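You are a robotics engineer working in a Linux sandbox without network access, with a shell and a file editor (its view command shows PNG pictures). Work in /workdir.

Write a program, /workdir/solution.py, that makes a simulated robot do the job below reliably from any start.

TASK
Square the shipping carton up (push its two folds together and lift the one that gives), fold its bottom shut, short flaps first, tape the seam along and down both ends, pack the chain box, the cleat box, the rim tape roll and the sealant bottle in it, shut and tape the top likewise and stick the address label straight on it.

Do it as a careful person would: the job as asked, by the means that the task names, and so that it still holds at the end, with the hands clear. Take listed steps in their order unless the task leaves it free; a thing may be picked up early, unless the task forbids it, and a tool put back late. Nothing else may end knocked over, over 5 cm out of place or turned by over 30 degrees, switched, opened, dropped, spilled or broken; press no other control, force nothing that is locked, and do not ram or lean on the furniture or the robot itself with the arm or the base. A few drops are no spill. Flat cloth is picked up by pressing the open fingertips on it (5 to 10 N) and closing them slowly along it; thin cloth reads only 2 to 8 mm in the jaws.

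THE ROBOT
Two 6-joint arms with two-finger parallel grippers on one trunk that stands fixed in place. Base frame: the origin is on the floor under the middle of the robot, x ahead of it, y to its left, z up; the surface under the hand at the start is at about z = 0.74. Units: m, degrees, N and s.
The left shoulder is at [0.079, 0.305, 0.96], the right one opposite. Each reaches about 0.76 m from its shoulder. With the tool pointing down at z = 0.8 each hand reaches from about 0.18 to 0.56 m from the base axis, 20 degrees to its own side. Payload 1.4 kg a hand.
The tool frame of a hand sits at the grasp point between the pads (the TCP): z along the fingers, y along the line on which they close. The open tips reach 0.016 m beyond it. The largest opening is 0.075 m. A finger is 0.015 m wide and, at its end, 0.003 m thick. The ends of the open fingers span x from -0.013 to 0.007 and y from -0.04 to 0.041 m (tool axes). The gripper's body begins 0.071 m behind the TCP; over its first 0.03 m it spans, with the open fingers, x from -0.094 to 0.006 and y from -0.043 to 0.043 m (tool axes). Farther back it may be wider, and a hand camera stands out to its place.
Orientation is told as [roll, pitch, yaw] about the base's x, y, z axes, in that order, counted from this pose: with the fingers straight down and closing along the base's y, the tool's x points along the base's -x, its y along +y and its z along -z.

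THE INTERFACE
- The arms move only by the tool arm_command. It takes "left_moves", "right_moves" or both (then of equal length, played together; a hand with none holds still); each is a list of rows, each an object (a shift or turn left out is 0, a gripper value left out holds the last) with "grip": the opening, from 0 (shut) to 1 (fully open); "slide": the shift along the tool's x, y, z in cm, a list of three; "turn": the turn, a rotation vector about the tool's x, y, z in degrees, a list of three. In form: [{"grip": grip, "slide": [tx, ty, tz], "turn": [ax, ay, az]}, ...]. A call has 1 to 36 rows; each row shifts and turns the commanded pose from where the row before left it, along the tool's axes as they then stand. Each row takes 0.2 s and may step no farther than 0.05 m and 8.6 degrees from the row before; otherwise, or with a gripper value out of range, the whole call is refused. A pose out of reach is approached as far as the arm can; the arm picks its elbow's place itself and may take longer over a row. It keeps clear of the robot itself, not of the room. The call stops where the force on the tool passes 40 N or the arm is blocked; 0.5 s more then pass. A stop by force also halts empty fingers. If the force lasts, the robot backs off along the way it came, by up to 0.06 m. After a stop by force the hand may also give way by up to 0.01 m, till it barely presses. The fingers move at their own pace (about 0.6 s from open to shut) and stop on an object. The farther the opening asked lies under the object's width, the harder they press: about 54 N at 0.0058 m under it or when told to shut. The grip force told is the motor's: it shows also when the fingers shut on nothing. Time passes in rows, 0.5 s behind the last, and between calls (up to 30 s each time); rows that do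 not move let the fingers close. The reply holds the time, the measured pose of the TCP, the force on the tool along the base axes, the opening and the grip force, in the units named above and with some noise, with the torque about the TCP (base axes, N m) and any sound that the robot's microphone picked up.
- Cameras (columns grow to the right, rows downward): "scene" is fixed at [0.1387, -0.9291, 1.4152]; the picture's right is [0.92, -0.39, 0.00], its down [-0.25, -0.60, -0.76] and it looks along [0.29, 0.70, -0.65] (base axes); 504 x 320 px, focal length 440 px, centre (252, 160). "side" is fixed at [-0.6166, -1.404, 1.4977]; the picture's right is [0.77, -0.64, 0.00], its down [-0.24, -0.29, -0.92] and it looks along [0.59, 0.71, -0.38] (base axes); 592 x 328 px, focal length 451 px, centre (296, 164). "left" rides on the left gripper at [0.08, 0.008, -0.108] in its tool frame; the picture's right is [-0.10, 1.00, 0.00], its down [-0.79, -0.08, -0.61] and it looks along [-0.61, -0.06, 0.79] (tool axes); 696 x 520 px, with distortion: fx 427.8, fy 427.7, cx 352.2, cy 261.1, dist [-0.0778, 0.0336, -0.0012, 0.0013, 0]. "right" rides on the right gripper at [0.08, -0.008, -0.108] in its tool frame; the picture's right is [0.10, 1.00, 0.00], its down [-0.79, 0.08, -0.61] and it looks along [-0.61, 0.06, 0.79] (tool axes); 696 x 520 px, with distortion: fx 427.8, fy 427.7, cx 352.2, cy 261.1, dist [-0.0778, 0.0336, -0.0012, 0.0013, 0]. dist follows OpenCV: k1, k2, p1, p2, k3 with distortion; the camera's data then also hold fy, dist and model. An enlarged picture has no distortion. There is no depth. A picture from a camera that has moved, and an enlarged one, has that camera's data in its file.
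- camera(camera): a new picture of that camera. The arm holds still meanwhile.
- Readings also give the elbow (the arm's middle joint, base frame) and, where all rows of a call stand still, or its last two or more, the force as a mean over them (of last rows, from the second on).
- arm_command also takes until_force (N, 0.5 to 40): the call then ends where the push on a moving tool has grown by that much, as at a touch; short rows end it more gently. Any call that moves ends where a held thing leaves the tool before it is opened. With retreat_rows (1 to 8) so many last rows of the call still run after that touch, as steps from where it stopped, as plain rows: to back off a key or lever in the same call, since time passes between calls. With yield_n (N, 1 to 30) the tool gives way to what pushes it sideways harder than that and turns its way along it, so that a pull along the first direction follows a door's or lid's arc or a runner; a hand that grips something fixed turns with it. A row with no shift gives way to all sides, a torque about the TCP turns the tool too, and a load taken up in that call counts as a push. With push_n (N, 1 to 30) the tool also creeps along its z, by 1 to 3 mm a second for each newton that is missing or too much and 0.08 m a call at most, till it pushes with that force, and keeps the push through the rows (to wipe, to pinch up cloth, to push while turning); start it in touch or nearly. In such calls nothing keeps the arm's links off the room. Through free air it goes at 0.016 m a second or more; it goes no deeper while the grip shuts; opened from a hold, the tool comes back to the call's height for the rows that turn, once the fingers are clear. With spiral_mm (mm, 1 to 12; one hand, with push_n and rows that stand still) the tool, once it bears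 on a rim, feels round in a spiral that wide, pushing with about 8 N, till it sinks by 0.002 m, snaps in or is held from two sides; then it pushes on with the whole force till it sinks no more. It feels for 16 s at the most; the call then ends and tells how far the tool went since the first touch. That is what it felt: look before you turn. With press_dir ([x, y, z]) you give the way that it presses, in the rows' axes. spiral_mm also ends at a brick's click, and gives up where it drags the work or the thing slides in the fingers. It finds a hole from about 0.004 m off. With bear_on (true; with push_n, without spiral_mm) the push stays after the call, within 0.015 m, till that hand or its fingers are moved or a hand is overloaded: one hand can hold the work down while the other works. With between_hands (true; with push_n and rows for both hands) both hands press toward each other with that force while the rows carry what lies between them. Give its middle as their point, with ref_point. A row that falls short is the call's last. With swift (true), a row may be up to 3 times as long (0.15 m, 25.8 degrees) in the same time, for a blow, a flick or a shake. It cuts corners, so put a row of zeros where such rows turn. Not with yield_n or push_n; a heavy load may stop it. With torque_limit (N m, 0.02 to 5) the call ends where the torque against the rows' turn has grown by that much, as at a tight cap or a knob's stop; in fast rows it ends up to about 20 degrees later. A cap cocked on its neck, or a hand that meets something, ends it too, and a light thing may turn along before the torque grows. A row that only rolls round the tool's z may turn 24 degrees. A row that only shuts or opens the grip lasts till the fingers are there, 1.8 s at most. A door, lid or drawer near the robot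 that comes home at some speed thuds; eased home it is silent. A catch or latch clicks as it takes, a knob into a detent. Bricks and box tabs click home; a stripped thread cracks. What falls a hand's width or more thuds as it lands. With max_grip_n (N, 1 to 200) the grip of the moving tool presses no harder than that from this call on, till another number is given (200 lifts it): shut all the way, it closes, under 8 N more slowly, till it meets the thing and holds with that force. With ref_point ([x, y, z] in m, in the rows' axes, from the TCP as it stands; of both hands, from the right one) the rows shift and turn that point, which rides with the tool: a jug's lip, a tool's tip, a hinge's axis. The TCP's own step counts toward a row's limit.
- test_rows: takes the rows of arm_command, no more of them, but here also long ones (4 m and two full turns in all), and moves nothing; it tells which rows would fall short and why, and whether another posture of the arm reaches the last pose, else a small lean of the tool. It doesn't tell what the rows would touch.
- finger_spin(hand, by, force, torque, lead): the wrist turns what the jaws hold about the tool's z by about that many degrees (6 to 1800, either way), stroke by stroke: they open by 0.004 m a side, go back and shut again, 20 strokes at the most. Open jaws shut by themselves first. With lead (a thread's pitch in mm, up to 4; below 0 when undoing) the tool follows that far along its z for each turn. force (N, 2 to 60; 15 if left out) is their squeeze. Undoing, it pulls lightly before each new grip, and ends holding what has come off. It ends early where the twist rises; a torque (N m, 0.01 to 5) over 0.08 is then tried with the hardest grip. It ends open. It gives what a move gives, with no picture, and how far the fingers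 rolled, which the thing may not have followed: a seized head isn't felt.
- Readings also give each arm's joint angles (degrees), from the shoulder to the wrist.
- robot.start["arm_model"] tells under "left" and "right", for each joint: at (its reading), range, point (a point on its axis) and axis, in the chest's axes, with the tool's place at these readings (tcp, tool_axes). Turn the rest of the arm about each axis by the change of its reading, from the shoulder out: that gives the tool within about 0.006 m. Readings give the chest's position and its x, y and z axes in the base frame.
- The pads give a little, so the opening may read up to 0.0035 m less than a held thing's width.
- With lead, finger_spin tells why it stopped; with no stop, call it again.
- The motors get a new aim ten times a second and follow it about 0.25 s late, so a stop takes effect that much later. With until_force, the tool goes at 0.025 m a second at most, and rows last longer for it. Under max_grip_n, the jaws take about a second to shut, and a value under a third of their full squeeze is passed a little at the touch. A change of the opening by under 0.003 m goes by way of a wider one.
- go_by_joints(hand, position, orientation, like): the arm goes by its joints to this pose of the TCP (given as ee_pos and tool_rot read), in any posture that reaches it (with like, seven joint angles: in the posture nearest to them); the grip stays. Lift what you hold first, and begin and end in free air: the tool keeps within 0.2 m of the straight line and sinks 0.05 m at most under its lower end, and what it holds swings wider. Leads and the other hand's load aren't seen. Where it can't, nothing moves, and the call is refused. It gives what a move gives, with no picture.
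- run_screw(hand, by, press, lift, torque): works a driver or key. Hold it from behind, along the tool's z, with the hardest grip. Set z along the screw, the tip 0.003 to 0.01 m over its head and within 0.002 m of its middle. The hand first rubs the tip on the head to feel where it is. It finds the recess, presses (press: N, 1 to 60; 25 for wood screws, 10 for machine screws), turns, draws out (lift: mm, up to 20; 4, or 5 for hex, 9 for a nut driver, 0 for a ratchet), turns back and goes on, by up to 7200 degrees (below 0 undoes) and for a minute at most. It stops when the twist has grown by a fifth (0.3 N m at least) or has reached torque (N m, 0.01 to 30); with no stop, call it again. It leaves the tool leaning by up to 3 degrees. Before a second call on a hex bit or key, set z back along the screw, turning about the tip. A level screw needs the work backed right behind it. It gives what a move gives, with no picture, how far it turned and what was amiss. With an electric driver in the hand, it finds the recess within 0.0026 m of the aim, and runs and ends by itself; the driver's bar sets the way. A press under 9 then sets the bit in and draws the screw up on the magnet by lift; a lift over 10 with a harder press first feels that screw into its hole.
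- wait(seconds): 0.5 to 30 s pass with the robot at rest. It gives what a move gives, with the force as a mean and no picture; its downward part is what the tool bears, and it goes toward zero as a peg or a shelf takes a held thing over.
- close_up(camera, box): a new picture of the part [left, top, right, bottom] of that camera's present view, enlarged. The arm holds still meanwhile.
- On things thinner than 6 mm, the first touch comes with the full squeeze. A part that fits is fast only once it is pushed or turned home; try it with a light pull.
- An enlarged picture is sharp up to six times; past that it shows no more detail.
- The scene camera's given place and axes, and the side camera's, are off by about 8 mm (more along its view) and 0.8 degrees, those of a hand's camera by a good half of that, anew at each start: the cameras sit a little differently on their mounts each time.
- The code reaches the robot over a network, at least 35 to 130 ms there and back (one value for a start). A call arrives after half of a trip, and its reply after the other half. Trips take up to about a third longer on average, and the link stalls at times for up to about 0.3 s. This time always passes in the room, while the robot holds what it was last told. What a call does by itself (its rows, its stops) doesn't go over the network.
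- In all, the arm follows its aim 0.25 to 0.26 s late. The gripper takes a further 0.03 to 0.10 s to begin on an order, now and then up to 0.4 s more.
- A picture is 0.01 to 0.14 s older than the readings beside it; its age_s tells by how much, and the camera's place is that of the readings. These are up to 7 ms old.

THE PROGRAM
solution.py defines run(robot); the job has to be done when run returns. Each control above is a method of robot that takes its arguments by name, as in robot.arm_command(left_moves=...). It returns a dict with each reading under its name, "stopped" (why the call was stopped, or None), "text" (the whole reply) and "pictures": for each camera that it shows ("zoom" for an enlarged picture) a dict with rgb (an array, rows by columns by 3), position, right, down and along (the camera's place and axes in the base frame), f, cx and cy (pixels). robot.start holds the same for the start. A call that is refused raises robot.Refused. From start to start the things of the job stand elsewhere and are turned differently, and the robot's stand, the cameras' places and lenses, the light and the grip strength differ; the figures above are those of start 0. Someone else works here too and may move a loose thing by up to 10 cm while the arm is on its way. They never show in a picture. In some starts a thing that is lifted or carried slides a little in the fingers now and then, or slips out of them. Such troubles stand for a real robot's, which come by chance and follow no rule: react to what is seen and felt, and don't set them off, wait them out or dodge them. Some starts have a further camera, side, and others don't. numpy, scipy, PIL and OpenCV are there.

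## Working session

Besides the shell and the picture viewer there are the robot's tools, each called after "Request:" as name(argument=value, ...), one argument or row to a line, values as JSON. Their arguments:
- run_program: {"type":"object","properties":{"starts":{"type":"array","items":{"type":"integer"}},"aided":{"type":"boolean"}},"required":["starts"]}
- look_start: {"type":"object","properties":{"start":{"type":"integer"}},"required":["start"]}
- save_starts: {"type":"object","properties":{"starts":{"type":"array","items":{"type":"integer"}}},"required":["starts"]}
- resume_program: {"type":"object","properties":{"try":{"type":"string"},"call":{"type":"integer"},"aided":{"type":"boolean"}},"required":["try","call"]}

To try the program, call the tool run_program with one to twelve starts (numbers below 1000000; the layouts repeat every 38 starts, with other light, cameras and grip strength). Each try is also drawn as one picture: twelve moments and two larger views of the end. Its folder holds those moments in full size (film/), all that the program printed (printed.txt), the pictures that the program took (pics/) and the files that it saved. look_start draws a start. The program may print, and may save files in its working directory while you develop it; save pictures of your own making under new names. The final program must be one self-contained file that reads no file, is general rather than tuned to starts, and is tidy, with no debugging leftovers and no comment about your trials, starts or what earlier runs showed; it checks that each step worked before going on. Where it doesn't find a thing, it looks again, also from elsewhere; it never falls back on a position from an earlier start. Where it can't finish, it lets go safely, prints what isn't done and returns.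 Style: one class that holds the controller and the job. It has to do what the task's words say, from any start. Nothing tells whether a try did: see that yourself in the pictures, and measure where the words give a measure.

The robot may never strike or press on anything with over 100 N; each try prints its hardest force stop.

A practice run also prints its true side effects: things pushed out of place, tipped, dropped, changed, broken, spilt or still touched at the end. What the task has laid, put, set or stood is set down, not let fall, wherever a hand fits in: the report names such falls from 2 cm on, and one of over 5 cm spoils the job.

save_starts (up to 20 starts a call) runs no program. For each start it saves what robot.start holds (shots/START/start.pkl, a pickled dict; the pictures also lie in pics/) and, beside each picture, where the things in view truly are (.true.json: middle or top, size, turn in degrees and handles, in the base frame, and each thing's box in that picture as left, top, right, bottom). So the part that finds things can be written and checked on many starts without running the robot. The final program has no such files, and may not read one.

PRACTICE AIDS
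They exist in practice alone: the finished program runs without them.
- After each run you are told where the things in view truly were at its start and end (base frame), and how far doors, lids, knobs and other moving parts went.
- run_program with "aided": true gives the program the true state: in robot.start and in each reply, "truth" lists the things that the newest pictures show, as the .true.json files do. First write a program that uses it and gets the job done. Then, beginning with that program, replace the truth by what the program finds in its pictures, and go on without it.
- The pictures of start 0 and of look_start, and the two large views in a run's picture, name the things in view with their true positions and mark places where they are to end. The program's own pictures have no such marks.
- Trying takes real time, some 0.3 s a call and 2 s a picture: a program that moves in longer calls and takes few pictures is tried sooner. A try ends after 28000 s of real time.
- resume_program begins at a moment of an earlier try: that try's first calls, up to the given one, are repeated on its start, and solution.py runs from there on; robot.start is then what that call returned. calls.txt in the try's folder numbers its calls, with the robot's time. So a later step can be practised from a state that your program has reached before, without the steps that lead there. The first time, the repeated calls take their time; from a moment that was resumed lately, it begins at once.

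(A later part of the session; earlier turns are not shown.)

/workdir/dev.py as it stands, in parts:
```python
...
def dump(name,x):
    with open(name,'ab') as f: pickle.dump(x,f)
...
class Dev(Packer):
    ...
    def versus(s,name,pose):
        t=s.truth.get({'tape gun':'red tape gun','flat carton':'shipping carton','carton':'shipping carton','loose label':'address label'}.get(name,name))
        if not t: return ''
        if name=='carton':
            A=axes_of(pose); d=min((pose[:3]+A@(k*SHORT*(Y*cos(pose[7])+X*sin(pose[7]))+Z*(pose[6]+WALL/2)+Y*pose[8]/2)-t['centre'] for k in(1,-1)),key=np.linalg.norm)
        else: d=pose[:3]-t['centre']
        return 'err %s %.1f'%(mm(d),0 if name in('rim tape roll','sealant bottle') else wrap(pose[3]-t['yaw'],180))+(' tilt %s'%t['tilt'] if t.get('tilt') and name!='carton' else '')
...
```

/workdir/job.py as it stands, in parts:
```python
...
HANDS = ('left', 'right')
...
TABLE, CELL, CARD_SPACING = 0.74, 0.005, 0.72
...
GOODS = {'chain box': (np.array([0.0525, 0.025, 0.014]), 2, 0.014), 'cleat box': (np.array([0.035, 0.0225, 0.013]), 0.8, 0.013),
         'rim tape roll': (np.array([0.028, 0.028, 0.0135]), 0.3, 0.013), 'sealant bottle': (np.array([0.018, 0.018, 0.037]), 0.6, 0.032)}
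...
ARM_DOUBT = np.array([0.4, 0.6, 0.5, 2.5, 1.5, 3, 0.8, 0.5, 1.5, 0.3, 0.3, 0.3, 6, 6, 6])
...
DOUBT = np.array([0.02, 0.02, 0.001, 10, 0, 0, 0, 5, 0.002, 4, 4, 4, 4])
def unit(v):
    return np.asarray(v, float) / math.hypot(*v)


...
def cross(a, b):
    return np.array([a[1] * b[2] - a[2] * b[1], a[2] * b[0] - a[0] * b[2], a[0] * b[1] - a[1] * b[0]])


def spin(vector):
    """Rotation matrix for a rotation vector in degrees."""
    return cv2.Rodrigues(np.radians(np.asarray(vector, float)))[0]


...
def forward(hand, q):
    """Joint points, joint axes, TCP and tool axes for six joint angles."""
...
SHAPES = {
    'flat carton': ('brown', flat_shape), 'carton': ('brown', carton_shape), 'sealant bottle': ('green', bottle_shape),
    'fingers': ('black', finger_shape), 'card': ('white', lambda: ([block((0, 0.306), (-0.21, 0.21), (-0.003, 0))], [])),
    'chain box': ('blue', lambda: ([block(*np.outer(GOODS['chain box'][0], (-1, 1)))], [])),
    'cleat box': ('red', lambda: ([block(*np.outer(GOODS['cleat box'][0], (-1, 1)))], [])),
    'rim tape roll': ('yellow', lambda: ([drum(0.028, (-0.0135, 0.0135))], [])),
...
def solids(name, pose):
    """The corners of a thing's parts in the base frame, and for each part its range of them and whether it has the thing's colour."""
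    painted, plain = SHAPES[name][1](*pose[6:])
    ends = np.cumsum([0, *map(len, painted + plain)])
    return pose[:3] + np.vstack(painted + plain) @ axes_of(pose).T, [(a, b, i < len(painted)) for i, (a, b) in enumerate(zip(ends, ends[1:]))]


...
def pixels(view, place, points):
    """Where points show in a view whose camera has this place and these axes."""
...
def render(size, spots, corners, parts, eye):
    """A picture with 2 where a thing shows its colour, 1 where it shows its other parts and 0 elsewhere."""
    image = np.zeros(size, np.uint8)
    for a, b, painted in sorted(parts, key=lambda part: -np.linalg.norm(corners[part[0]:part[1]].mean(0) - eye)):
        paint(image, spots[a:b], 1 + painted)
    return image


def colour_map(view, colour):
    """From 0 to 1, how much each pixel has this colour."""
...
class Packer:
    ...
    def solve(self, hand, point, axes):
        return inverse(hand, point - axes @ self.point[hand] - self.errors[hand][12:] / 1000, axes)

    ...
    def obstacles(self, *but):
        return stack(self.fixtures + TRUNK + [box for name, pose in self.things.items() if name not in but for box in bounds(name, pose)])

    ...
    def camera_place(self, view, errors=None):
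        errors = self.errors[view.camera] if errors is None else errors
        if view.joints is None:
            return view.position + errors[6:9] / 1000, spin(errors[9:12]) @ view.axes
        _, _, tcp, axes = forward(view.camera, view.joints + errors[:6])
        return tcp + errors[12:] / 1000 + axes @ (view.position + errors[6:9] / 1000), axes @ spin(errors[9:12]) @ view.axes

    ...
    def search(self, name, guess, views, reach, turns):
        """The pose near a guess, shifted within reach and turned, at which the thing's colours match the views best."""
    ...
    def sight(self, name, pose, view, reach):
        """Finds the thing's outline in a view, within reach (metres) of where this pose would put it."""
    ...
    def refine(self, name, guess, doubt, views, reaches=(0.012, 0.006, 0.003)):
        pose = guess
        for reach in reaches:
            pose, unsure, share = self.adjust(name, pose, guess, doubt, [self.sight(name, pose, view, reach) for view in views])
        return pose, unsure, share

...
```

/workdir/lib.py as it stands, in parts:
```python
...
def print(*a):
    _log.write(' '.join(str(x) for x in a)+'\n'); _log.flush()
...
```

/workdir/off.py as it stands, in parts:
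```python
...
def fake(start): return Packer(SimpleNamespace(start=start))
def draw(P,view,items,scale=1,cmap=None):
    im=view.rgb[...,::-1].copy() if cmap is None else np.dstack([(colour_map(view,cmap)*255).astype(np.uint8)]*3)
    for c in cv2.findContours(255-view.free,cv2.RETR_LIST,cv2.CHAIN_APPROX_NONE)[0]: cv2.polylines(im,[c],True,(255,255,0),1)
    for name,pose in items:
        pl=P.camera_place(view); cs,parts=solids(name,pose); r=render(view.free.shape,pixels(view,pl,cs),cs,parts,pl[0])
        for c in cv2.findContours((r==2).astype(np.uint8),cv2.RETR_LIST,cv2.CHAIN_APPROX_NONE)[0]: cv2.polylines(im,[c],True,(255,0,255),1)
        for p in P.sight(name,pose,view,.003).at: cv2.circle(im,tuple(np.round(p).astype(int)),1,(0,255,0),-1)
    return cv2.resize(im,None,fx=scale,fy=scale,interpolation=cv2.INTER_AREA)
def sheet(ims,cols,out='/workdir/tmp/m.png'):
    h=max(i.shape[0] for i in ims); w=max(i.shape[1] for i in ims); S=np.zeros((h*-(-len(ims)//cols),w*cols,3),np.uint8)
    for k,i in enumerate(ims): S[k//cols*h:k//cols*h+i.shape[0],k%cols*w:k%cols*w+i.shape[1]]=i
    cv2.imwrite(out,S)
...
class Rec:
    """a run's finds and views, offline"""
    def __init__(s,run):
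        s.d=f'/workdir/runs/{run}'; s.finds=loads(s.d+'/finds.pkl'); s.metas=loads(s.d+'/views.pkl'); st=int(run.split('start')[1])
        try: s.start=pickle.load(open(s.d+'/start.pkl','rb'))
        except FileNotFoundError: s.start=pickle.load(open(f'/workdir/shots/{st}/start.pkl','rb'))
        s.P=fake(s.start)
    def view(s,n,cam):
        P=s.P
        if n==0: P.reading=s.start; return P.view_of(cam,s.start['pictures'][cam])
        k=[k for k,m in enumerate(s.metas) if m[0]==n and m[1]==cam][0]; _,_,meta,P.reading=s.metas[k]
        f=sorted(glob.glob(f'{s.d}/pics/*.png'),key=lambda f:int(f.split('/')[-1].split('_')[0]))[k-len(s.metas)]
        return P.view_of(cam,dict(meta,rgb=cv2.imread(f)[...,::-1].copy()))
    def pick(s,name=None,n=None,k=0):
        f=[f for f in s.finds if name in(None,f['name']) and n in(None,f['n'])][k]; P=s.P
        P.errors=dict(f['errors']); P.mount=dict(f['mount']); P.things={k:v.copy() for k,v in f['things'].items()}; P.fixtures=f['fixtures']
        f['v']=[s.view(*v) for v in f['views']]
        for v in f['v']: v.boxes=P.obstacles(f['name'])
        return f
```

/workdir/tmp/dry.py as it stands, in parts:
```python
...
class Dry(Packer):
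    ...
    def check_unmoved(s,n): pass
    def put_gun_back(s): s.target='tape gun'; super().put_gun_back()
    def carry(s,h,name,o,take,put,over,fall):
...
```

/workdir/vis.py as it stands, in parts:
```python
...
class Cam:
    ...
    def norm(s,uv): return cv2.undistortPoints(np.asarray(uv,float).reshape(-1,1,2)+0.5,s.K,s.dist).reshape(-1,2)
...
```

```bash
cd /workdir && cat >> off.py <<'E'
def crop(P,view,name,pose,size=220,cmap=None,pad=1.5,lines=True):
    pl=P.camera_place(view); cs,parts=solids(name,pose); sp=pixels(view,pl,cs); H,W=view.free.shape
    c=(sp.max(0)+sp.min(0))/2; half=max(np.ptp(sp,axis=0).max()/2*pad,12)
    if not(0<c[0]<W and 0<c[1]<H): return None
    k=size/2/half; M=np.array([[k,0,size/2-k*c[0]],[0,k,size/2-k*c[1]]])
    src=view.rgb[...,::-1].copy() if cmap is None else np.dstack([(colour_map(view,cmap)*255).astype(np.uint8)]*3)
    im=cv2.warpAffine(src,M,(size,size),flags=cv2.INTER_LINEAR); T=lambda p:p@M[:,:2].T+M[:,2]
    if lines:
        r=render((size,size),T(sp),cs,parts,pl[0])
        for q in cv2.findContours((r==2).astype(np.uint8),cv2.RETR_LIST,cv2.CHAIN_APPROX_NONE)[0]: cv2.polylines(im,[q],True,(255,0,255),1)
        s=P.sight(name,pose,view,.003)
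        for p in T(s.at): cv2.circle(im,tuple(np.round(p).astype(int)),1,(0,255,0),-1)
        cv2.putText(im,'%d/%d'%(len(s.at),s.visible),(2,12),0,.45,(0,255,255),1)
    return im
def tpose(f,name):
    t=f['truth'][{'tape gun':'red tape gun'}.get(name,name)]; return np.r_[t['centre'],t['yaw'],0,0]
E
cat > tmp/a.py <<'E'
from off import *
ims=[]
for run,name,n in (('065_start23','chain box',49),('065_start29','sealant bottle',47),('065_start29','tape gun',103),('065_start0','chain box',50)):
    R=Rec(run); f=R.pick(name,n); P=R.P
    p=P.refine(name,tpose(f,name),DOUBT[:6],f['v'],(.02,.012,.006,.003))[0]
    row=[(crop(P,v,name,p,200),crop(P,v,name,p,200,SHAPES[name][0],lines=False)) for v in f['v']]
    row=[np.vstack(r) for r in row if r[0] is not None][:8]; ims+=row+[row[0]*0]*(8-len(row))
sheet(ims,8)
E
./py tmp/a.py
```

```text
(no output)
```

View /workdir/tmp/m.png

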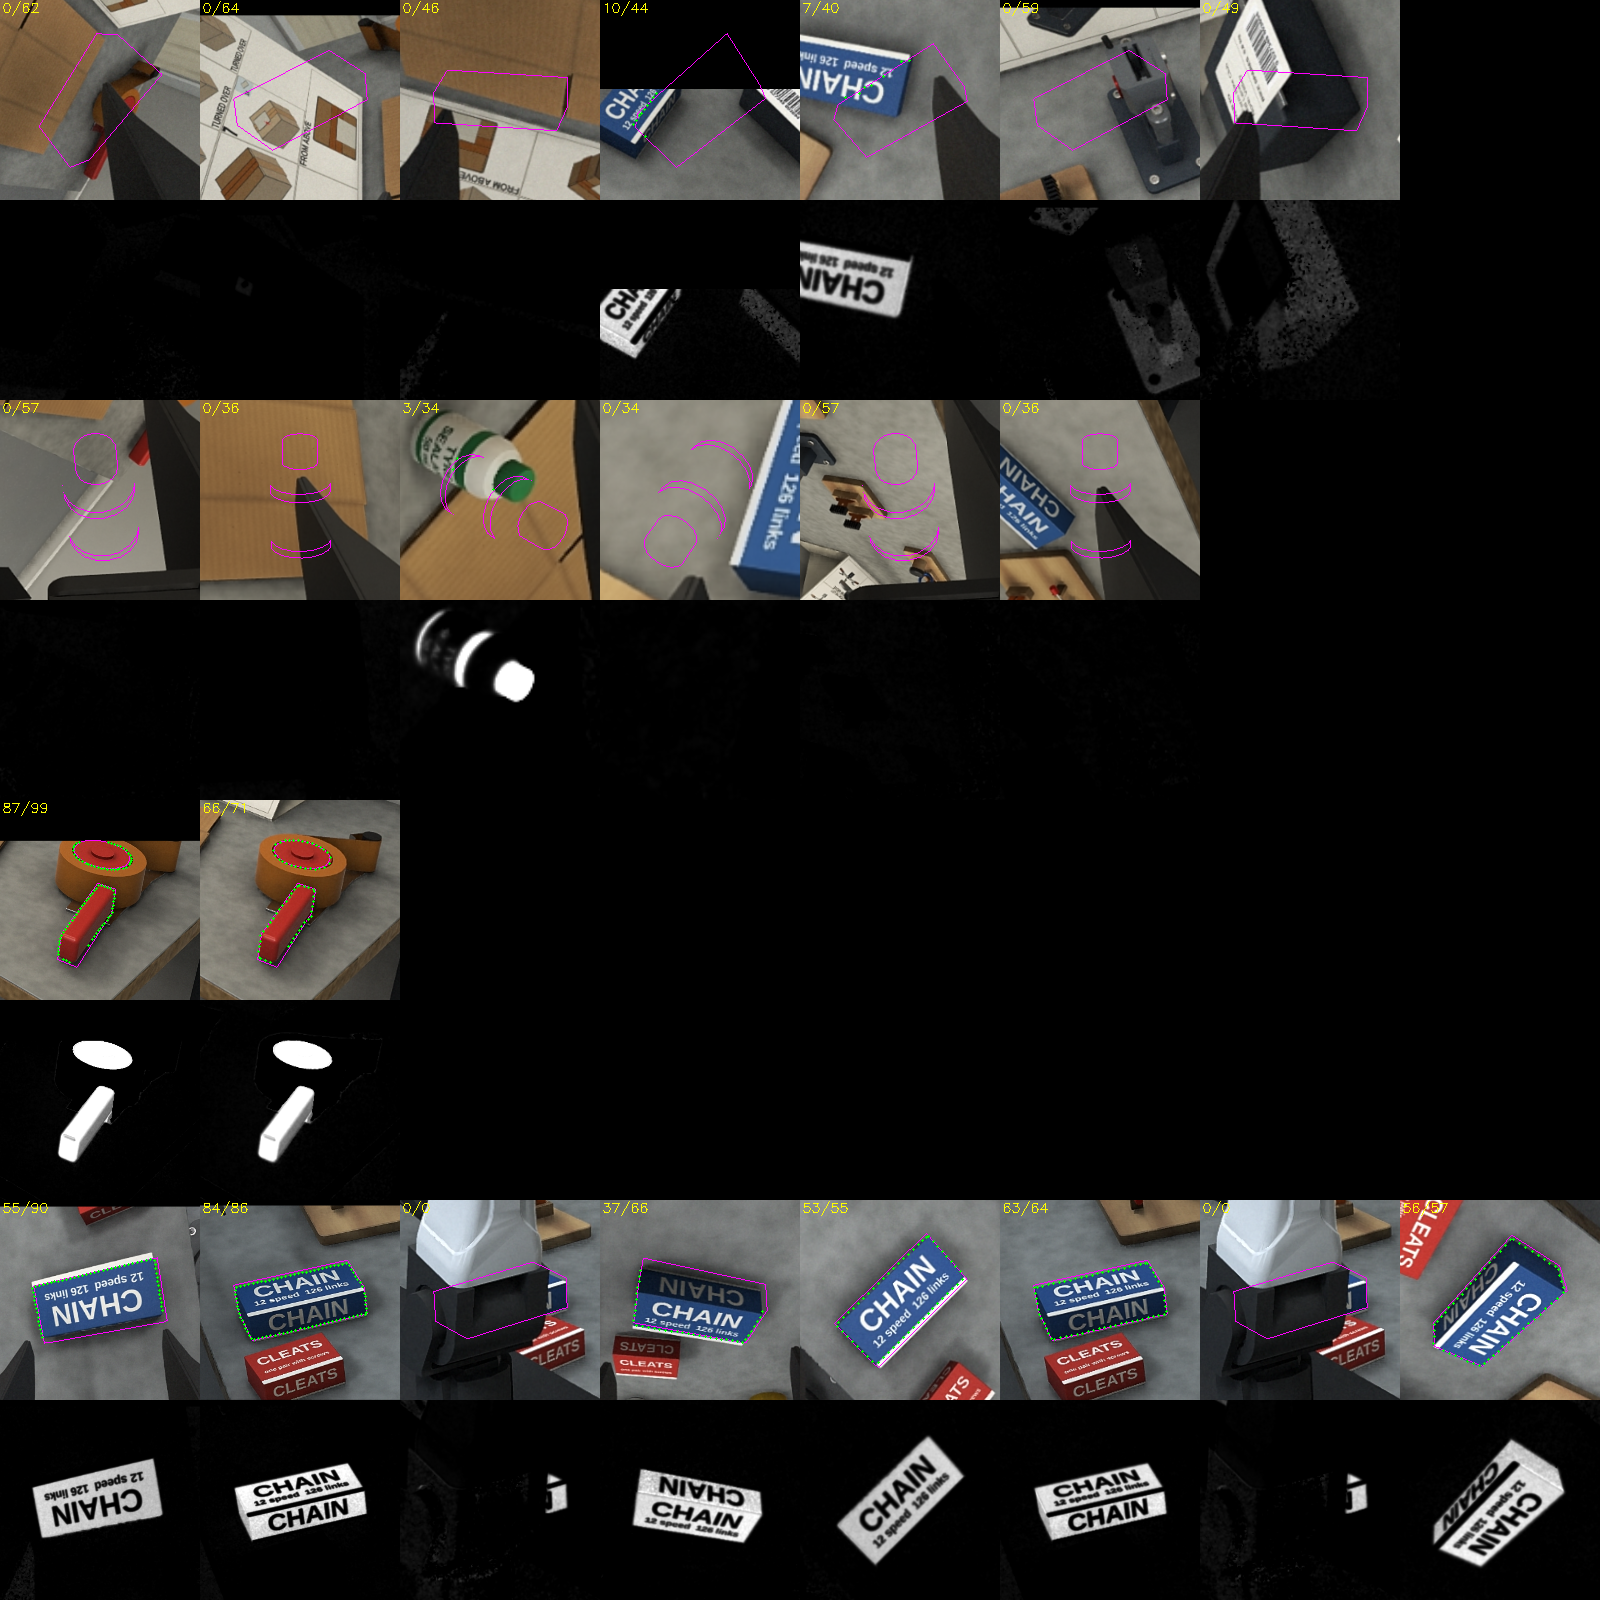

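```bash
cd /workdir && python3 - <<'E'
s=open('off.py').read()
s=s.replace("        s.P=fake(s.start)\n","        s.P=fake(s.start); s.metas=[m for m in s.metas if not np.array_equal(m[2]['position'],s.start['pictures'][m[1]]['position']) or m[2]['f']!=s.start['pictures'][m[1]]['f']]\n")
open('off.py','w').write(s)
E
cat > tmp/a.py <<'E'
from off import *
ims=[]
for run,name,n in (('065_start23','chain box',49),('065_start29','sealant bottle',47),('065_start23','rim tape roll',126),('065_start29','tape gun',34)):
    R=Rec(run); f=R.pick(name,n); P=R.P
    p=P.refine(name,tpose(f,name),DOUBT[:6],f['v'],(.02,.012,.006,.003))[0]
    row=[crop(P,v,name,p,200) for v in f['v']]
    row=[r for r in row if r is not None][:8]; ims+=row+[row[0]*0]*(8-len(row))
    if len(row)==1: ims[-7]=draw(P,f['v'][0],[(name,p)],200/696)
sheet(ims,8)
E
./py tmp/a.py
```

```text
Traceback (most recent call last):
  File "/workdir/tmp/a.py", line 4, in <module>
    R=Rec(run); f=R.pick(name,n); P=R.P
                  ~~~~~~^^^^^^^^
  File "/workdir/off.py", line 41, in pick
    f['v']=[s.view(*v) for v in f['views']]
            ~~~~~~^^^^
  File "/workdir/off.py", line 35, in view
    k=[k for k,m in enumerate(s.metas) if m[0]==n and m[1]==cam][0]; _,_,meta,P.reading=s.metas[k]
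      ~~~~~~~~~~~~~~~~~~~~~~~~~~~~~~~~~~~~~~~~~~~~~~~~~~~~~~~~~~^^^
IndexError: list index out of range
```

View /workdir/tmp/m.png

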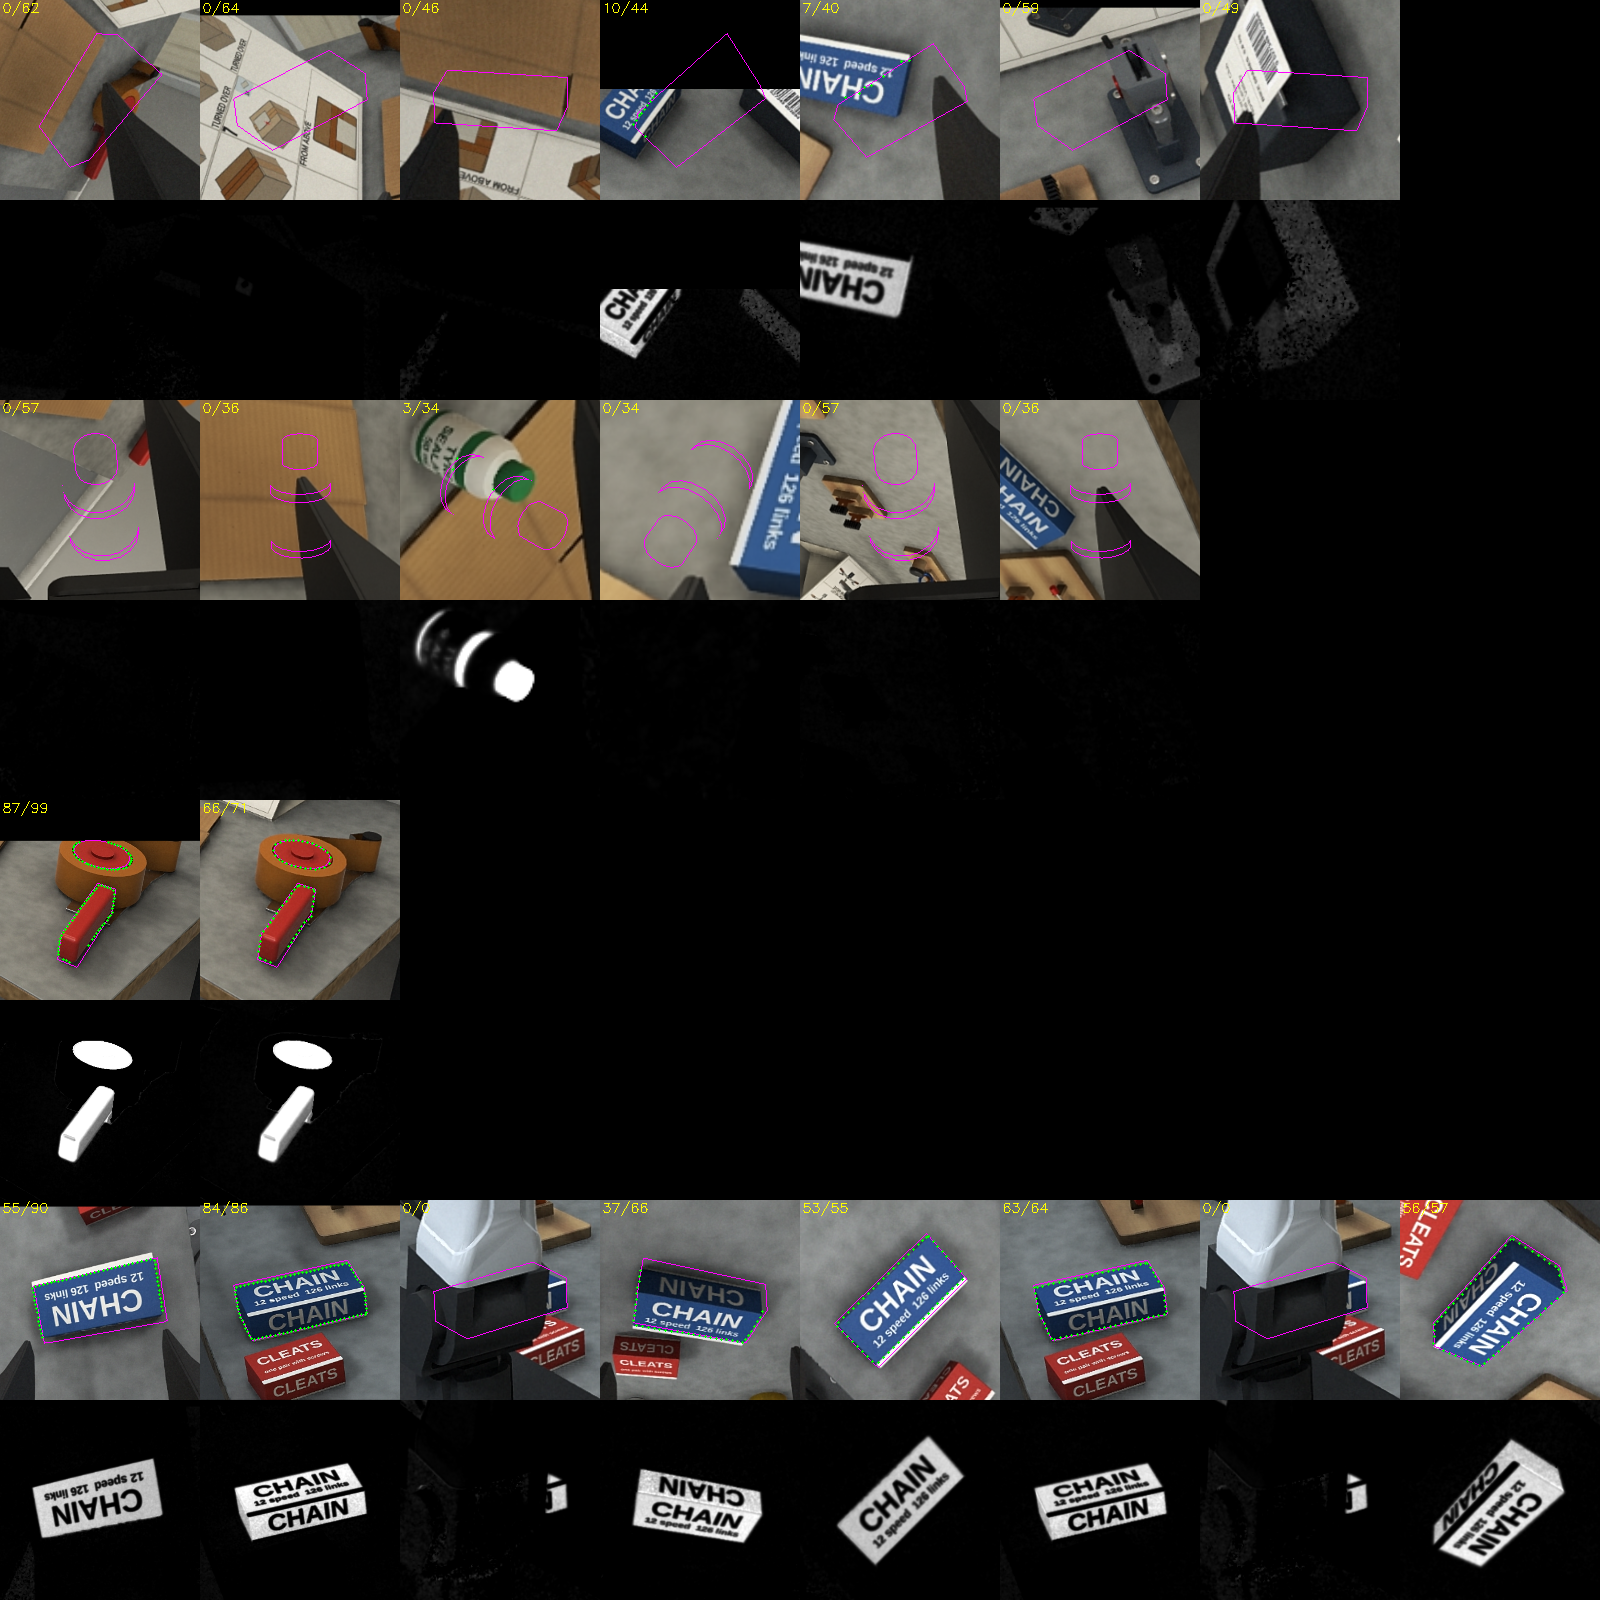

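```bash
cd /workdir && cat py && sed -i '1a rm -f /workdir/tmp/m.png' py && python3 - <<'E'
s=open('off.py').read()
i=s.index("        s.P=fake(s.start); s.metas"); j=s.index("\n",i)
s=s[:i]+"""        s.P=fake(s.start); files=sorted(glob.glob(f'{s.d}/pics/*.png'),key=lambda f:int(f.split('/')[-1].split('_')[0])); files=[f for f in files if '/000_' not in f]
        s.metas=[m for k,m in enumerate(s.metas) if sum(o[0]==m[0] for o in s.metas)==1 or (k==0 or s.metas[k-1][0]!=m[0])]; s.files=files"""+s[j:]
open('off.py','w').write(s)
E
cat > tmp/a0.py <<'E'
from off import *
R=Rec('065_start23'); print(len(R.files),len(R.metas),[(m[0],m[1][0]) for m in R.metas]); print([f.split('/')[-1][:5] for f in R.files])
E
./py tmp/a0.py
```

```text
#!/bin/bash
cd /workdir; OMP_NUM_THREADS=1 OPENBLAS_NUM_THREADS=1 PYTHONPATH=$PYTHONPATH:/workdir python3 "$@"
60 61 [(3, 'r'), (5, 'r'), (7, 'r'), (10, 'r'), (12, 'r'), (14, 'r'), (17, 's'), (18, 's'), (19, 's'), (20, 's'), (23, 'l'), (25, 'l'), (28, 'l'), (30, 'l'), (32, 'l'), (35, 'l'), (37, 'l'), (39, 'l'), (40, 's'), (41, 's'), (43, 'l'), (45, 'l'), (46, 's'), (47, 's'), (49, 'l'), (56, 'l'), (58, 'r'), (60, 'r'), (62, 'r'), (64, 'r'), (67, 'r'), (69, 'r'), (72, 's'), (73, 's'), (74, 's'), (75, 's'), (77, 'l'), (79, 'l'), (81, 'l'), (84, 'l'), (86, 'l'), (88, 'l'), (90, 'l'), (93, 'r'), (94, 's'), (95, 's'), (98, 'l'), (99, 's'), (100, 's'), (102, 'l'), (116, 'l'), (117, 's'), (118, 's'), (120, 'l'), (121, 's'), (122, 's'), (126, 'r'), (135, 'l'), (136, 's'), (137, 's'), (141, 'r')]
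['004_r', '007_r', '009_r', '014_r', '016_r', '019_r', '023_z', '024_z', '025_z', '026_z', '030_l', '033_l', '037_l', '040_l', '043_l', '047_l', '050_l', '053_l', '054_z', '055_z', '057_l', '060_l', '061_z', '062_z', '064_l', '076_r', '078_r', '080_r', '083_r', '087_r', '089_r', '093_z', '094_z', '095_z', '096_z', '099_l', '101_l', '104_l', '107_l', '110_l', '112_l', '114_l', '118_r', '119_z', '120_z', '124_l', '125_z', '126_z', '128_l', '144_l', '145_z', '146_z', '148_l', '149_z', '150_z', '155_r', '165_l', '166_z', '167_z', '172_r']
```

```bash
cd /workdir && sed -i 's/ or (k==0 or s.metas\[k-1\]\[0\]!=m\[0\])//' off.py && ./py tmp/a.py && echo ok
```

```text
ok
```

View /workdir/tmp/m.png

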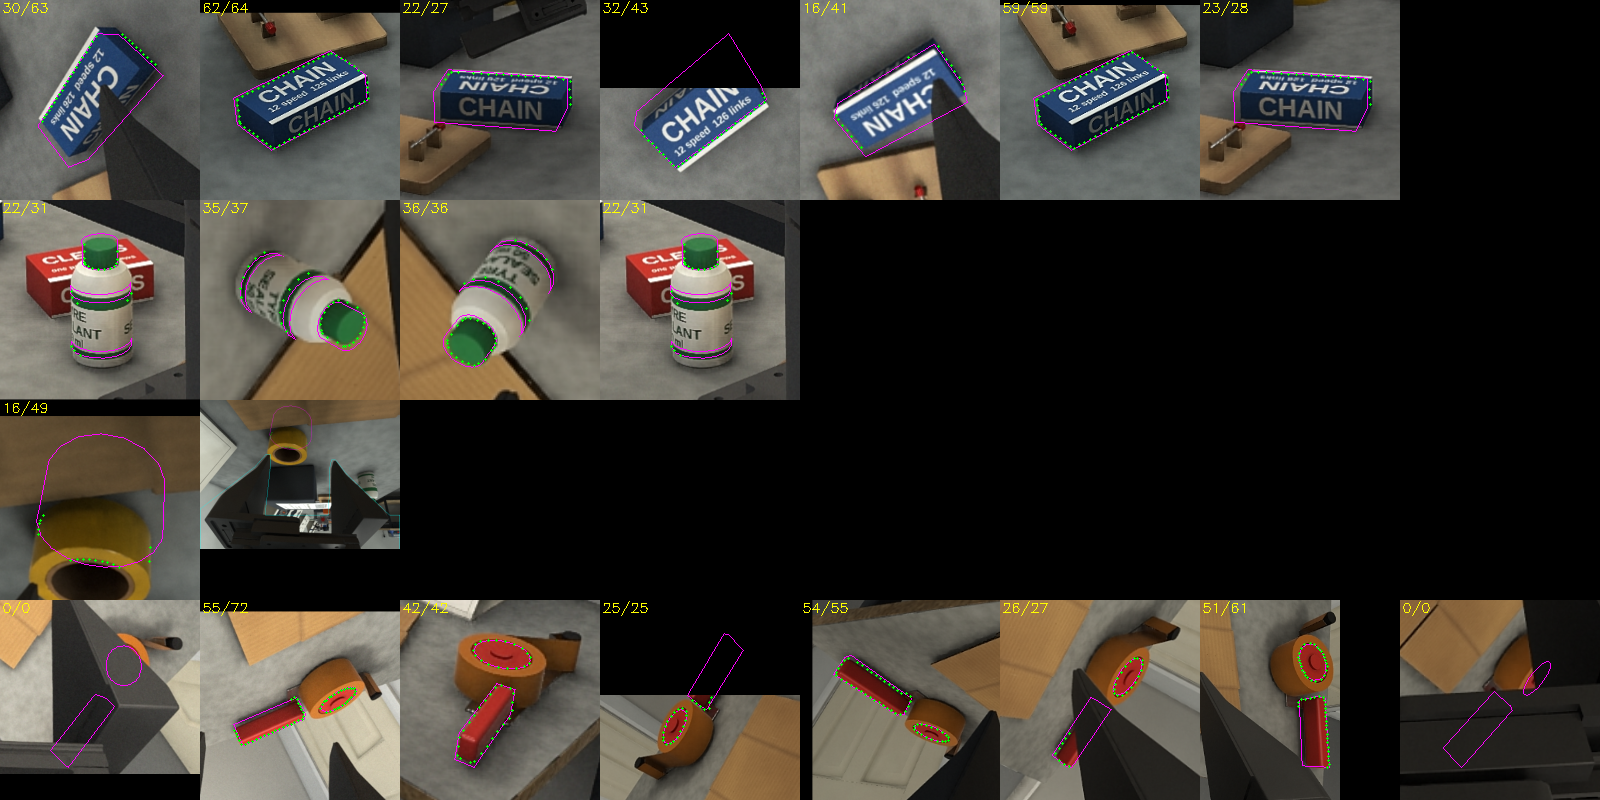

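```bash
cd /workdir && cat > tmp/study4.py <<'E'
from off import *
out=[]
for run in sys.argv[1:]:
    R=Rec(run); P=R.P; f0=R.finds[0]; mount=dict(f0['mount']); errors=dict(f0['errors']); T=f0['truth']
    items={k:tpose(f0,k) for k in (*GOODS,'address label','tape gun') if {'tape gun':'red tape gun'}.get(k,k) in T}
    c=T['shipping carton']; items['flat carton']=np.r_[c['centre'][:2],TABLE,c['yaw'],0,0]
    shift=items['flat carton'][:3]-f0['things']['flat carton'][:3]
    log=open(R.d+'/log.txt').read(); import re
    m=re.search(r'\[(\d+)\][^\n]*\n\s*carry',log); last=int(m.group(1)) if m else 999
    P.things=items; P.mount=mount; P.errors=errors
    boxes={k:P.obstacles(k) for k in items}
    for n,cam,_,reading in R.metas:
        if cam not in HANDS or n>last: continue
        v=R.view(n,cam); pl=P.camera_place(v); q=v.joints; local=(v.position,v.axes)
        v.position,v.axes,v.joints=pl[0]+shift,pl[1],None; e=np.zeros(15); spread=np.r_[[10]*3,[2]*3]; keep=P.errors[cam]
        for reach in (.015,.01,.006,.004,.003):
            P.errors[cam]=e; S=[]
            for k,pose in items.items():
                v.boxes=boxes[k]; s=P.sight(k,pose,v,reach)
                if len(s.at): S.append((s,s.mix@solids(k,pose)[0],1 if k in('flat carton','rim tape roll','address label') else 2))
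            if not S: break
            def mis(e): pl=P.camera_place(v,e); return np.concatenate([((pixels(v,pl,p)-s.at)*s.normals).sum(1)/s.noise/w for s,p,w in S])
            for it in range(2):
                r=mis(e); J=np.array([mis(e+.001*np.eye(15)[6+i]*spread[i])-r for i in range(6)])/.001; w=.2/(1+(r/2)**2)**2
                H=J*w@J.T+np.eye(6); e=e.copy(); e[6:12]-=np.linalg.solve(H,J@(w*r)+e[6:12]/spread)*spread
        P.errors[cam]=keep
        if not S: continue
        share=(np.abs(r)<2).sum()/sum(s.visible for s,_,_ in S)
        if len(r)>80 and share>.6: out.append(dict(run=run,n=n,hand=cam,q=q,local=local,place=P.camera_place(v,e),info=(H-np.eye(6))/np.outer(spread,spread),share=share,count=len(r)))
    print(run,len(out))
pickle.dump(out,open('tmp/study4.pkl','wb'))
E
./py tmp/study4.py 064_start29 065_start{0,12,23,29,37,9}
cat > tmp/study5.py <<'E'
from off import *
from scipy.optimize import least_squares
D=pickle.load(open('tmp/study4.pkl','rb'))
for d in D:
    d['key']=(d['run'].split('start')[1],d['hand']); pts,ax,tcp,A=forward(d['hand'],d['q']); c=tcp+A@[-.035,0,-.09]
    d['g']=np.cross(ax,c-pts)[:,2]; w,V=np.linalg.eigh(np.linalg.inv(np.linalg.inv(d['info']+np.eye(6)*1e-4)+np.diag([.3]*3+[.03]*3)**2)); d['W']=(V*np.sqrt(w.clip(0))).T
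keys=sorted({d['key'] for d in D}); print(len(D),keys)
def place(d,e,extra):
    _,_,tcp,A=forward(d['hand'],d['q']+e[:6]+extra); return tcp+e[12:]/1000+A@(d['local'][0]+e[6:9]/1000),A@spin(e[9:12])@d['local'][1]
def res(d,e,extra):
    p,A=place(d,e,extra); return d['W']@np.r_[(p-d['place'][0])*1000,Rotation.from_matrix(A@d['place'][1].T).as_rotvec(degrees=True)]
def fit(feat,nf,prior,show=False):
    tot=0;N=0
    for key in keys:
        ds=[d for d in D if d['key']==key]
        F=lambda x:np.r_[np.concatenate([res(d,x[:15]*ARM_DOUBT,feat(d,x[15:]*prior)) for d in ds]),x]
        r=least_squares(F,np.zeros(15+nf),loss='soft_l1',f_scale=2,max_nfev=15); c=(r.fun[:-15-nf]**2); tot+=r.cost*2; N+=len(ds)
        if show: print(key,len(ds),'%.1f'%(r.cost*2/len(ds)),np.round(r.x[15:]*prior,1),np.round(r.x[:6]*ARM_DOUBT[:6],1))
    return tot/N
print('plain',fit(lambda d,x:0,0,np.zeros(0)))
print('lin',fit(lambda d,x:np.r_[0,x]*d['g'],5,np.array([4,4,8,8,20.]),True))
print('sign',fit(lambda d,x:np.r_[0,0,0,x]*np.tanh(d['g']/.01),3,np.array([1,1,1.]),True))
E
./py tmp/study5.py
```

```text
064_start29 14
065_start0 32
065_start12 56
065_start23 77
065_start29 95
065_start37 110
065_start9 129
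129 [('0', 'left'), ('0', 'right'), ('12', 'left'), ('12', 'right'), ('23', 'left'), ('23', 'right'), ('29', 'left'), ('29', 'right'), ('37', 'left'), ('37', 'right'), ('9', 'left'), ('9', 'right')]
plain 22.609391189369497
('0', 'left') 12 12.1 [-1.2 -0.1 -3.5 -5.4 -4.9] [ 0.7  0.   0.6 -1.7  2.   1.9]
('0', 'right') 6 15.1 [-3.3 -3.1 -2.  -2.4  0.1] [-1.5 -0.8  0.7 -0.4 -3.4 -4.3]
('12', 'left') 13 18.6 [ -2.4  -3.4   1.7  -8.9 -17.7] [-0.9 -0.9 -0.4 -5.3 -2.8 -0.9]
('12', 'right') 11 18.9 [-2.3 -0.9  0.4 -0.6 35.8] [ 0.2 -0.4  0.   2.9  0.1 -0.2]
('23', 'left') 15 10.2 [-1.9 -3.  -1.8 -4.3  7.7] [-0.1 -0.2 -0.4 -2.  -0.4  4.9]
('23', 'right') 6 22.5 [-0.7  1.7 -3.9 -0.6  5.8] [-0.1  0.2  0.6  0.9 -0.5 -2.8]
('29', 'left') 19 15.7 [-2.2 -0.7 -1.4 -1.8  7.2] [-0.6 -0.4  0.3  1.5 -1.6  3.7]
('29', 'right') 13 24.9 [-1.3 -1.2  1.9 -4.5 26. ] [-0.  -0.6  0.9 -3.7  0.3  1.8]
('37', 'left') 9 15.7 [-1.8  0.8 -5.8  1.6 15.3] [ 0.1 -0.3  0.3  2.5  1.5 -4.2]
('37', 'right') 6 12.0 [ -4.1  -1.9  -2.8  -7.7 -18.4] [ 0.2 -0.4  0.2  1.5  1.2 -0.3]
('9', 'left') 9 11.3 [-2.6 -3.5  0.5  3.1  2.8] [-0.6 -0.6  0.5 -1.6 -0.6 -2.8]
('9', 'right') 10 17.1 [ -1.2  -1.3  -6.5  -3.1 -38.7] [ 0.8 -0.4  0.9 -5.2  0.6 -0.9]
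lin 16.14240400487182
('0', 'left') 12 15.8 [-0.2 -0.1 -0.2] [ 0.7  1.   0.  -1.5  2.   2. ]
('0', 'right') 6 17.7 [-0.4 -0.  -0.9] [-1.4  0.5  1.  -0.2 -3.4 -4.1]
('12', 'left') 13 23.4 [-0.2 -0.  -0.4] [-0.9  1.  -0.3 -5.5 -2.7 -1. ]
('12', 'right') 11 21.4 [-0.1 -0.1  0.3] [ 0.1  0.4  0.2  2.7  0.  -0.3]
('23', 'left') 15 14.9 [-0.4 -0.1  0.1] [-0.1  0.6  0.4 -2.1 -0.4  5. ]
('23', 'right') 6 22.5 [ 0.  -0.1  0.2] [ 0.   0.5  0.3  0.7 -0.5 -2.6]
('29', 'left') 19 22.1 [-0.  -0.  -0.1] [-0.6  1.6 -0.1  1.2 -1.6  3.7]
('29', 'right') 13 26.0 [ 0.  -0.1  0.4] [ 0.  -0.2  1.2 -3.9  0.3  1.9]
('37', 'left') 9 21.2 [-3.1 -0.   0.3] [ 0.   1.  -0.1 -0.5  1.4 -4.4]
('37', 'right') 6 10.2 [-0.3 -0.4 -0.6] [0.5 0.8 0.4 1.6 1.2 0.1]
('9', 'left') 9 22.3 [-0.6  0.1 -0.1] [-0.5  1.3  2.6 -4.1 -0.7 -2.6]
('9', 'right') 10 20.4 [-0.2 -0.1 -0.4] [ 0.8 -0.   0.1 -4.   0.6 -0.9]
sign 20.214155598225464
```

```bash
cd /workdir && python3 - <<'E'
s=open('tmp/study5.py').read()
s=s[:s.index("print('plain'")]
s+="""
G=np.array([0,-2,-1.2,-2,-3,0]); q0=np.array([0,30,90,30,90,0])
prev={}
for d in D:
    k=(d['run'],d['hand']); d['dir']=np.sign(d['q']-prev.get(k,d['q'])); prev[k]=d['q']
if __name__=='__main__':
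    print('global',fit(lambda d,x:G*d['g'],0,np.zeros(0)))
    print('scale',fit(lambda d,x:G*d['g']+x*np.radians(d['q']-q0),6,np.ones(6)*.5,True))
    print('dir',fit(lambda d,x:G*d['g']+x*d['dir'],6,np.ones(6)*.3,True))
"""
open('tmp/study5.py','w').write(s)
E
./py tmp/study5.py
```

```text
129 [('0', 'left'), ('0', 'right'), ('12', 'left'), ('12', 'right'), ('23', 'left'), ('23', 'right'), ('29', 'left'), ('29', 'right'), ('37', 'left'), ('37', 'right'), ('9', 'left'), ('9', 'right')]
global 17.968928435752755
('0', 'left') 12 11.0 [-0.2 -0.1  0.2 -0.  -0.2 -0.1] [ 0.8  0.1 -0.4 -1.4  2.   1.8]
('0', 'right') 6 12.7 [-0.2  0.1 -0.1 -0.1  0.2 -0. ] [-1.6 -0.2  0.5  0.1 -3.4 -4.3]
('12', 'left') 13 17.0 [-0.  -0.3 -0.2  0.2 -0.3 -0.1] [-0.8 -0.5  0.6 -6.1 -2.7 -0.8]
('12', 'right') 11 18.5 [-0.2  0.1  0.   0.3  0.3  0. ] [ 0.2  0.1  0.4  1.8  0.  -0.2]
('23', 'left') 15 10.4 [ 0.1 -0.2 -0.1 -0.2 -0.1 -0. ] [-0.2 -0.5  0.  -1.6 -0.4  4.9]
('23', 'right') 6 13.7 [-0.5 -0.6 -0.1  0.8  0.4  0.3] [-0.3  0.  -0.5  0.4 -0.5 -2.7]
('29', 'left') 19 14.9 [-0.2 -0.2 -0.1 -0.  -0.1  0. ] [-0.5 -0.  -0.1  1.3 -1.7  3.7]
('29', 'right') 13 24.6 [-0.1  0.1  0.1  0.3 -0.1 -0. ] [-0.  -0.4  0.8 -4.3  0.3  1.8]
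('37', 'left') 9 14.5 [-0.2 -0.1 -0.  -0.2  0.3  0.1] [ 0.3 -0.1 -0.6  2.7  1.5 -4.2]
('37', 'right') 6 11.5 [-0.1  0.2 -0.1 -0.2 -0.2  0.1] [ 0.3  0.2  0.   1.9  1.2 -0.1]
('9', 'left') 9 11.0 [-0.1  0.5  0.3 -0.1 -0.  -0. ] [-0.7 -0.3  0.4 -0.8 -0.9 -2.8]
('9', 'right') 10 17.3 [-0.1 -0.3 -0.1 -0.7  0.  -0.1] [ 1.  -0.4 -0.1 -3.9  0.6 -0.9]
scale 15.077513989002465
('0', 'left') 12 8.8 [-0.1 -0.1  0.   0.   0.  -0. ] [ 0.6 -0.5  0.5 -1.7  2.   1.7]
('0', 'right') 6 9.4 [-0.3  0.2  0.  -0.3  0.   0.2] [-1.4 -0.2  0.1  0.2 -3.3 -4.2]
('12', 'left') 13 18.1 [-0.1 -0.1 -0.   0.1 -0.1 -0.2] [-0.8 -0.3  0.1 -5.8 -2.7 -0.8]
('12', 'right') 11 18.0 [-0.   0.  -0.   0.   0.1 -0.1] [ 0.2 -0.   0.3  2.3  0.  -0.2]
('23', 'left') 15 10.8 [-0.1 -0.   0.   0.  -0.   0. ] [-0.1 -0.3 -0.3 -1.5 -0.3  4.9]
('23', 'right') 6 9.5 [-0.2 -0.   0.2  0.   0.1 -0. ] [-0.1  0.4  0.3  0.1 -0.5 -2.7]
('29', 'left') 19 12.5 [-0.1  0.   0.1  0.  -0.  -0. ] [-0.5 -0.1 -0.1  1.5 -1.6  3.8]
('29', 'right') 13 22.6 [-0.1  0.4  0.3  0.  -0.1  0.1] [-0.2 -0.7  0.6 -3.6  0.2  1.8]
('37', 'left') 9 11.0 [-0.2 -0.1 -0.1  0.  -0.1  0.1] [ 0.3 -0.2  0.1  2.1  1.4 -4. ]
('37', 'right') 6 9.7 [-0.1  0.2 -0.1 -0.   0.1 -0. ] [ 0.1 -0.2  0.2  2.1  1.1 -0.5]
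('9', 'left') 9 11.0 [ 0.   0.   0.  -0.   0.2 -0.1] [-0.7 -0.4  1.4 -1.9 -0.8 -2.8]
('9', 'right') 10 16.8 [-0.1 -0.1  0.  -0.   0.1 -0. ] [ 0.8 -0.5  0.2 -4.4  0.6 -0.8]
dir 13.72026314144808
```

```bash
cd /workdir && cat > tmp/study6.py <<'E'
from study5 import *
def lateral(d,e,extra):
    p,A=place(d,e,extra); P0,A0=d['place']; ray=A0@unit([0,-.25,1]); t=P0+ray*min((P0[2]-.75)/max(-ray[2],.2),.5); s=(t-p)@A; s0=(t-P0)@A0
    return np.linalg.norm(s[:2]/s[2]-s0[:2]/s0[2])*s0[2]*1000
for nm,feat in (('plain',lambda d:0),('G',lambda d:G*d['g']),('G+play',lambda d:G*d['g']-.13*d['dir']*[1,0,0,0,0,0]+.15*np.tanh(-d['g']/.005)*[0,1,1,1,1,0])):
    L=[];E=[];C=[]
    for key in keys:
        ds=[d for d in D if d['key']==key]
        F=lambda x:np.r_[np.concatenate([res(d,x*ARM_DOUBT,feat(d)) for d in ds]),x]
        r=least_squares(F,np.zeros(15),loss='soft_l1',f_scale=2,max_nfev=15); L+=[lateral(d,r.x*ARM_DOUBT,feat(d)) for d in ds]; E.append(r.x*ARM_DOUBT); C.append(r.cost*2)
    print(nm,sum(C)/len(D),np.percentile(L,[50,75,90,100])); print(' mean',np.mean(E,0).round(1)); print(' sd',np.std(E,0).round(1))
print(np.round(E,1)[:,12:])
E
./py tmp/study6.py
```

```text
129 [('0', 'left'), ('0', 'right'), ('12', 'left'), ('12', 'right'), ('23', 'left'), ('23', 'right'), ('29', 'left'), ('29', 'right'), ('37', 'left'), ('37', 'right'), ('9', 'left'), ('9', 'right')]
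plain 22.609391189369497 [1.4629 2.4721 3.3713 7.4313]
 mean [-0.1  0.7  0.2 -0.7 -0.3 -0.3  0.6 -0.1 -0.9  0.  -0.   0.1  1.   1.1  3.5]
 sd [ 0.7  0.5  0.6  2.6  1.6  2.8  0.8  0.2  1.5  0.2  0.2  0.1 10.7  3.   3.6]
G 17.968928435752755 [1.2364 1.8634 3.0192 6.8908]
 mean [-0.2 -0.3  0.3 -0.9 -0.3 -0.3  0.3 -0.1 -0.   0.   0.   0.1  1.3  0.5  4.4]
 sd [ 0.7  0.2  0.5  2.6  1.6  2.8  0.7  0.2  0.9  0.2  0.2  0.2 11.3  3.1  2.5]
G+play 16.341323737508493 [0.9661 1.7366 2.6929 7.6343]
 mean [-0.1 -0.4  0.2 -1.  -0.3 -0.3  0.2 -0.1  0.6  0.   0.   0.1  1.4  0.6  6.1]
 sd [ 0.6  0.3  0.5  2.7  1.6  2.8  0.7  0.2  0.9  0.2  0.2  0.2 11.3  3.   2.3]
[[ -1.8  -1.2   7.3]
 [  5.2   1.1   4.3]
 [-21.6   2.3   5.6]
 [ 14.9   0.6   5.6]
 [ -3.1   4.2   5.2]
 [  9.8   2.2   7.5]
 [  8.8   6.2   3.3]
 [ -9.7   1.   10.2]
 [ 14.2  -3.9   3.3]
 [ 13.9   1.    4.1]
 [ -1.6  -2.7  10.4]
 [-12.5  -4.2   6.8]]
```

```bash
cd /workdir && grep -n "def sight" -A 36 job.py | sed -n 12,26p
```

```text
677-                count = int(min(np.linalg.norm(spots[j] - spots[i]) / 7 + 0.7, 60))
678-                pieces += [(i, j, (k + 0.5) / count) for k in range(count)]
679-        first, second, share = (np.array(column) for column in zip(*pieces))
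680-        mix = np.zeros((len(share), len(corners)))
681-        mix[range(len(share)), first], mix[range(len(share)), second] = 1 - share, share
682-        at, normals = pixels(view, place, mix @ corners), (spots[second] - spots[first]) @ [[0, -1], [1, 0]]
683-        normals /= np.linalg.norm(normals, axis=1, keepdims=True) + 1e-9
684-        span = max(reach * scale, 2.5)
685-        steps = np.arange(-int(2 * span) - 4, int(2 * span) + 5) / 2
686-        lines = at[:, None] + normals[:, None] * steps[:, None]
687-        shown = sample(image, at[:, None] + normals[:, None] * [[-1.5], [2]]) == 2
688-        free = sample(view.free, lines) > 250
689-        visible = shown[:, 0] & ~shown[:, 1] & free[:, np.abs(steps) <= 3].all(1)
690-        if view.boxes is not None and visible.any():
691-            visible[visible] = ~hidden(mix[visible] @ corners, place[0], view.boxes)
```

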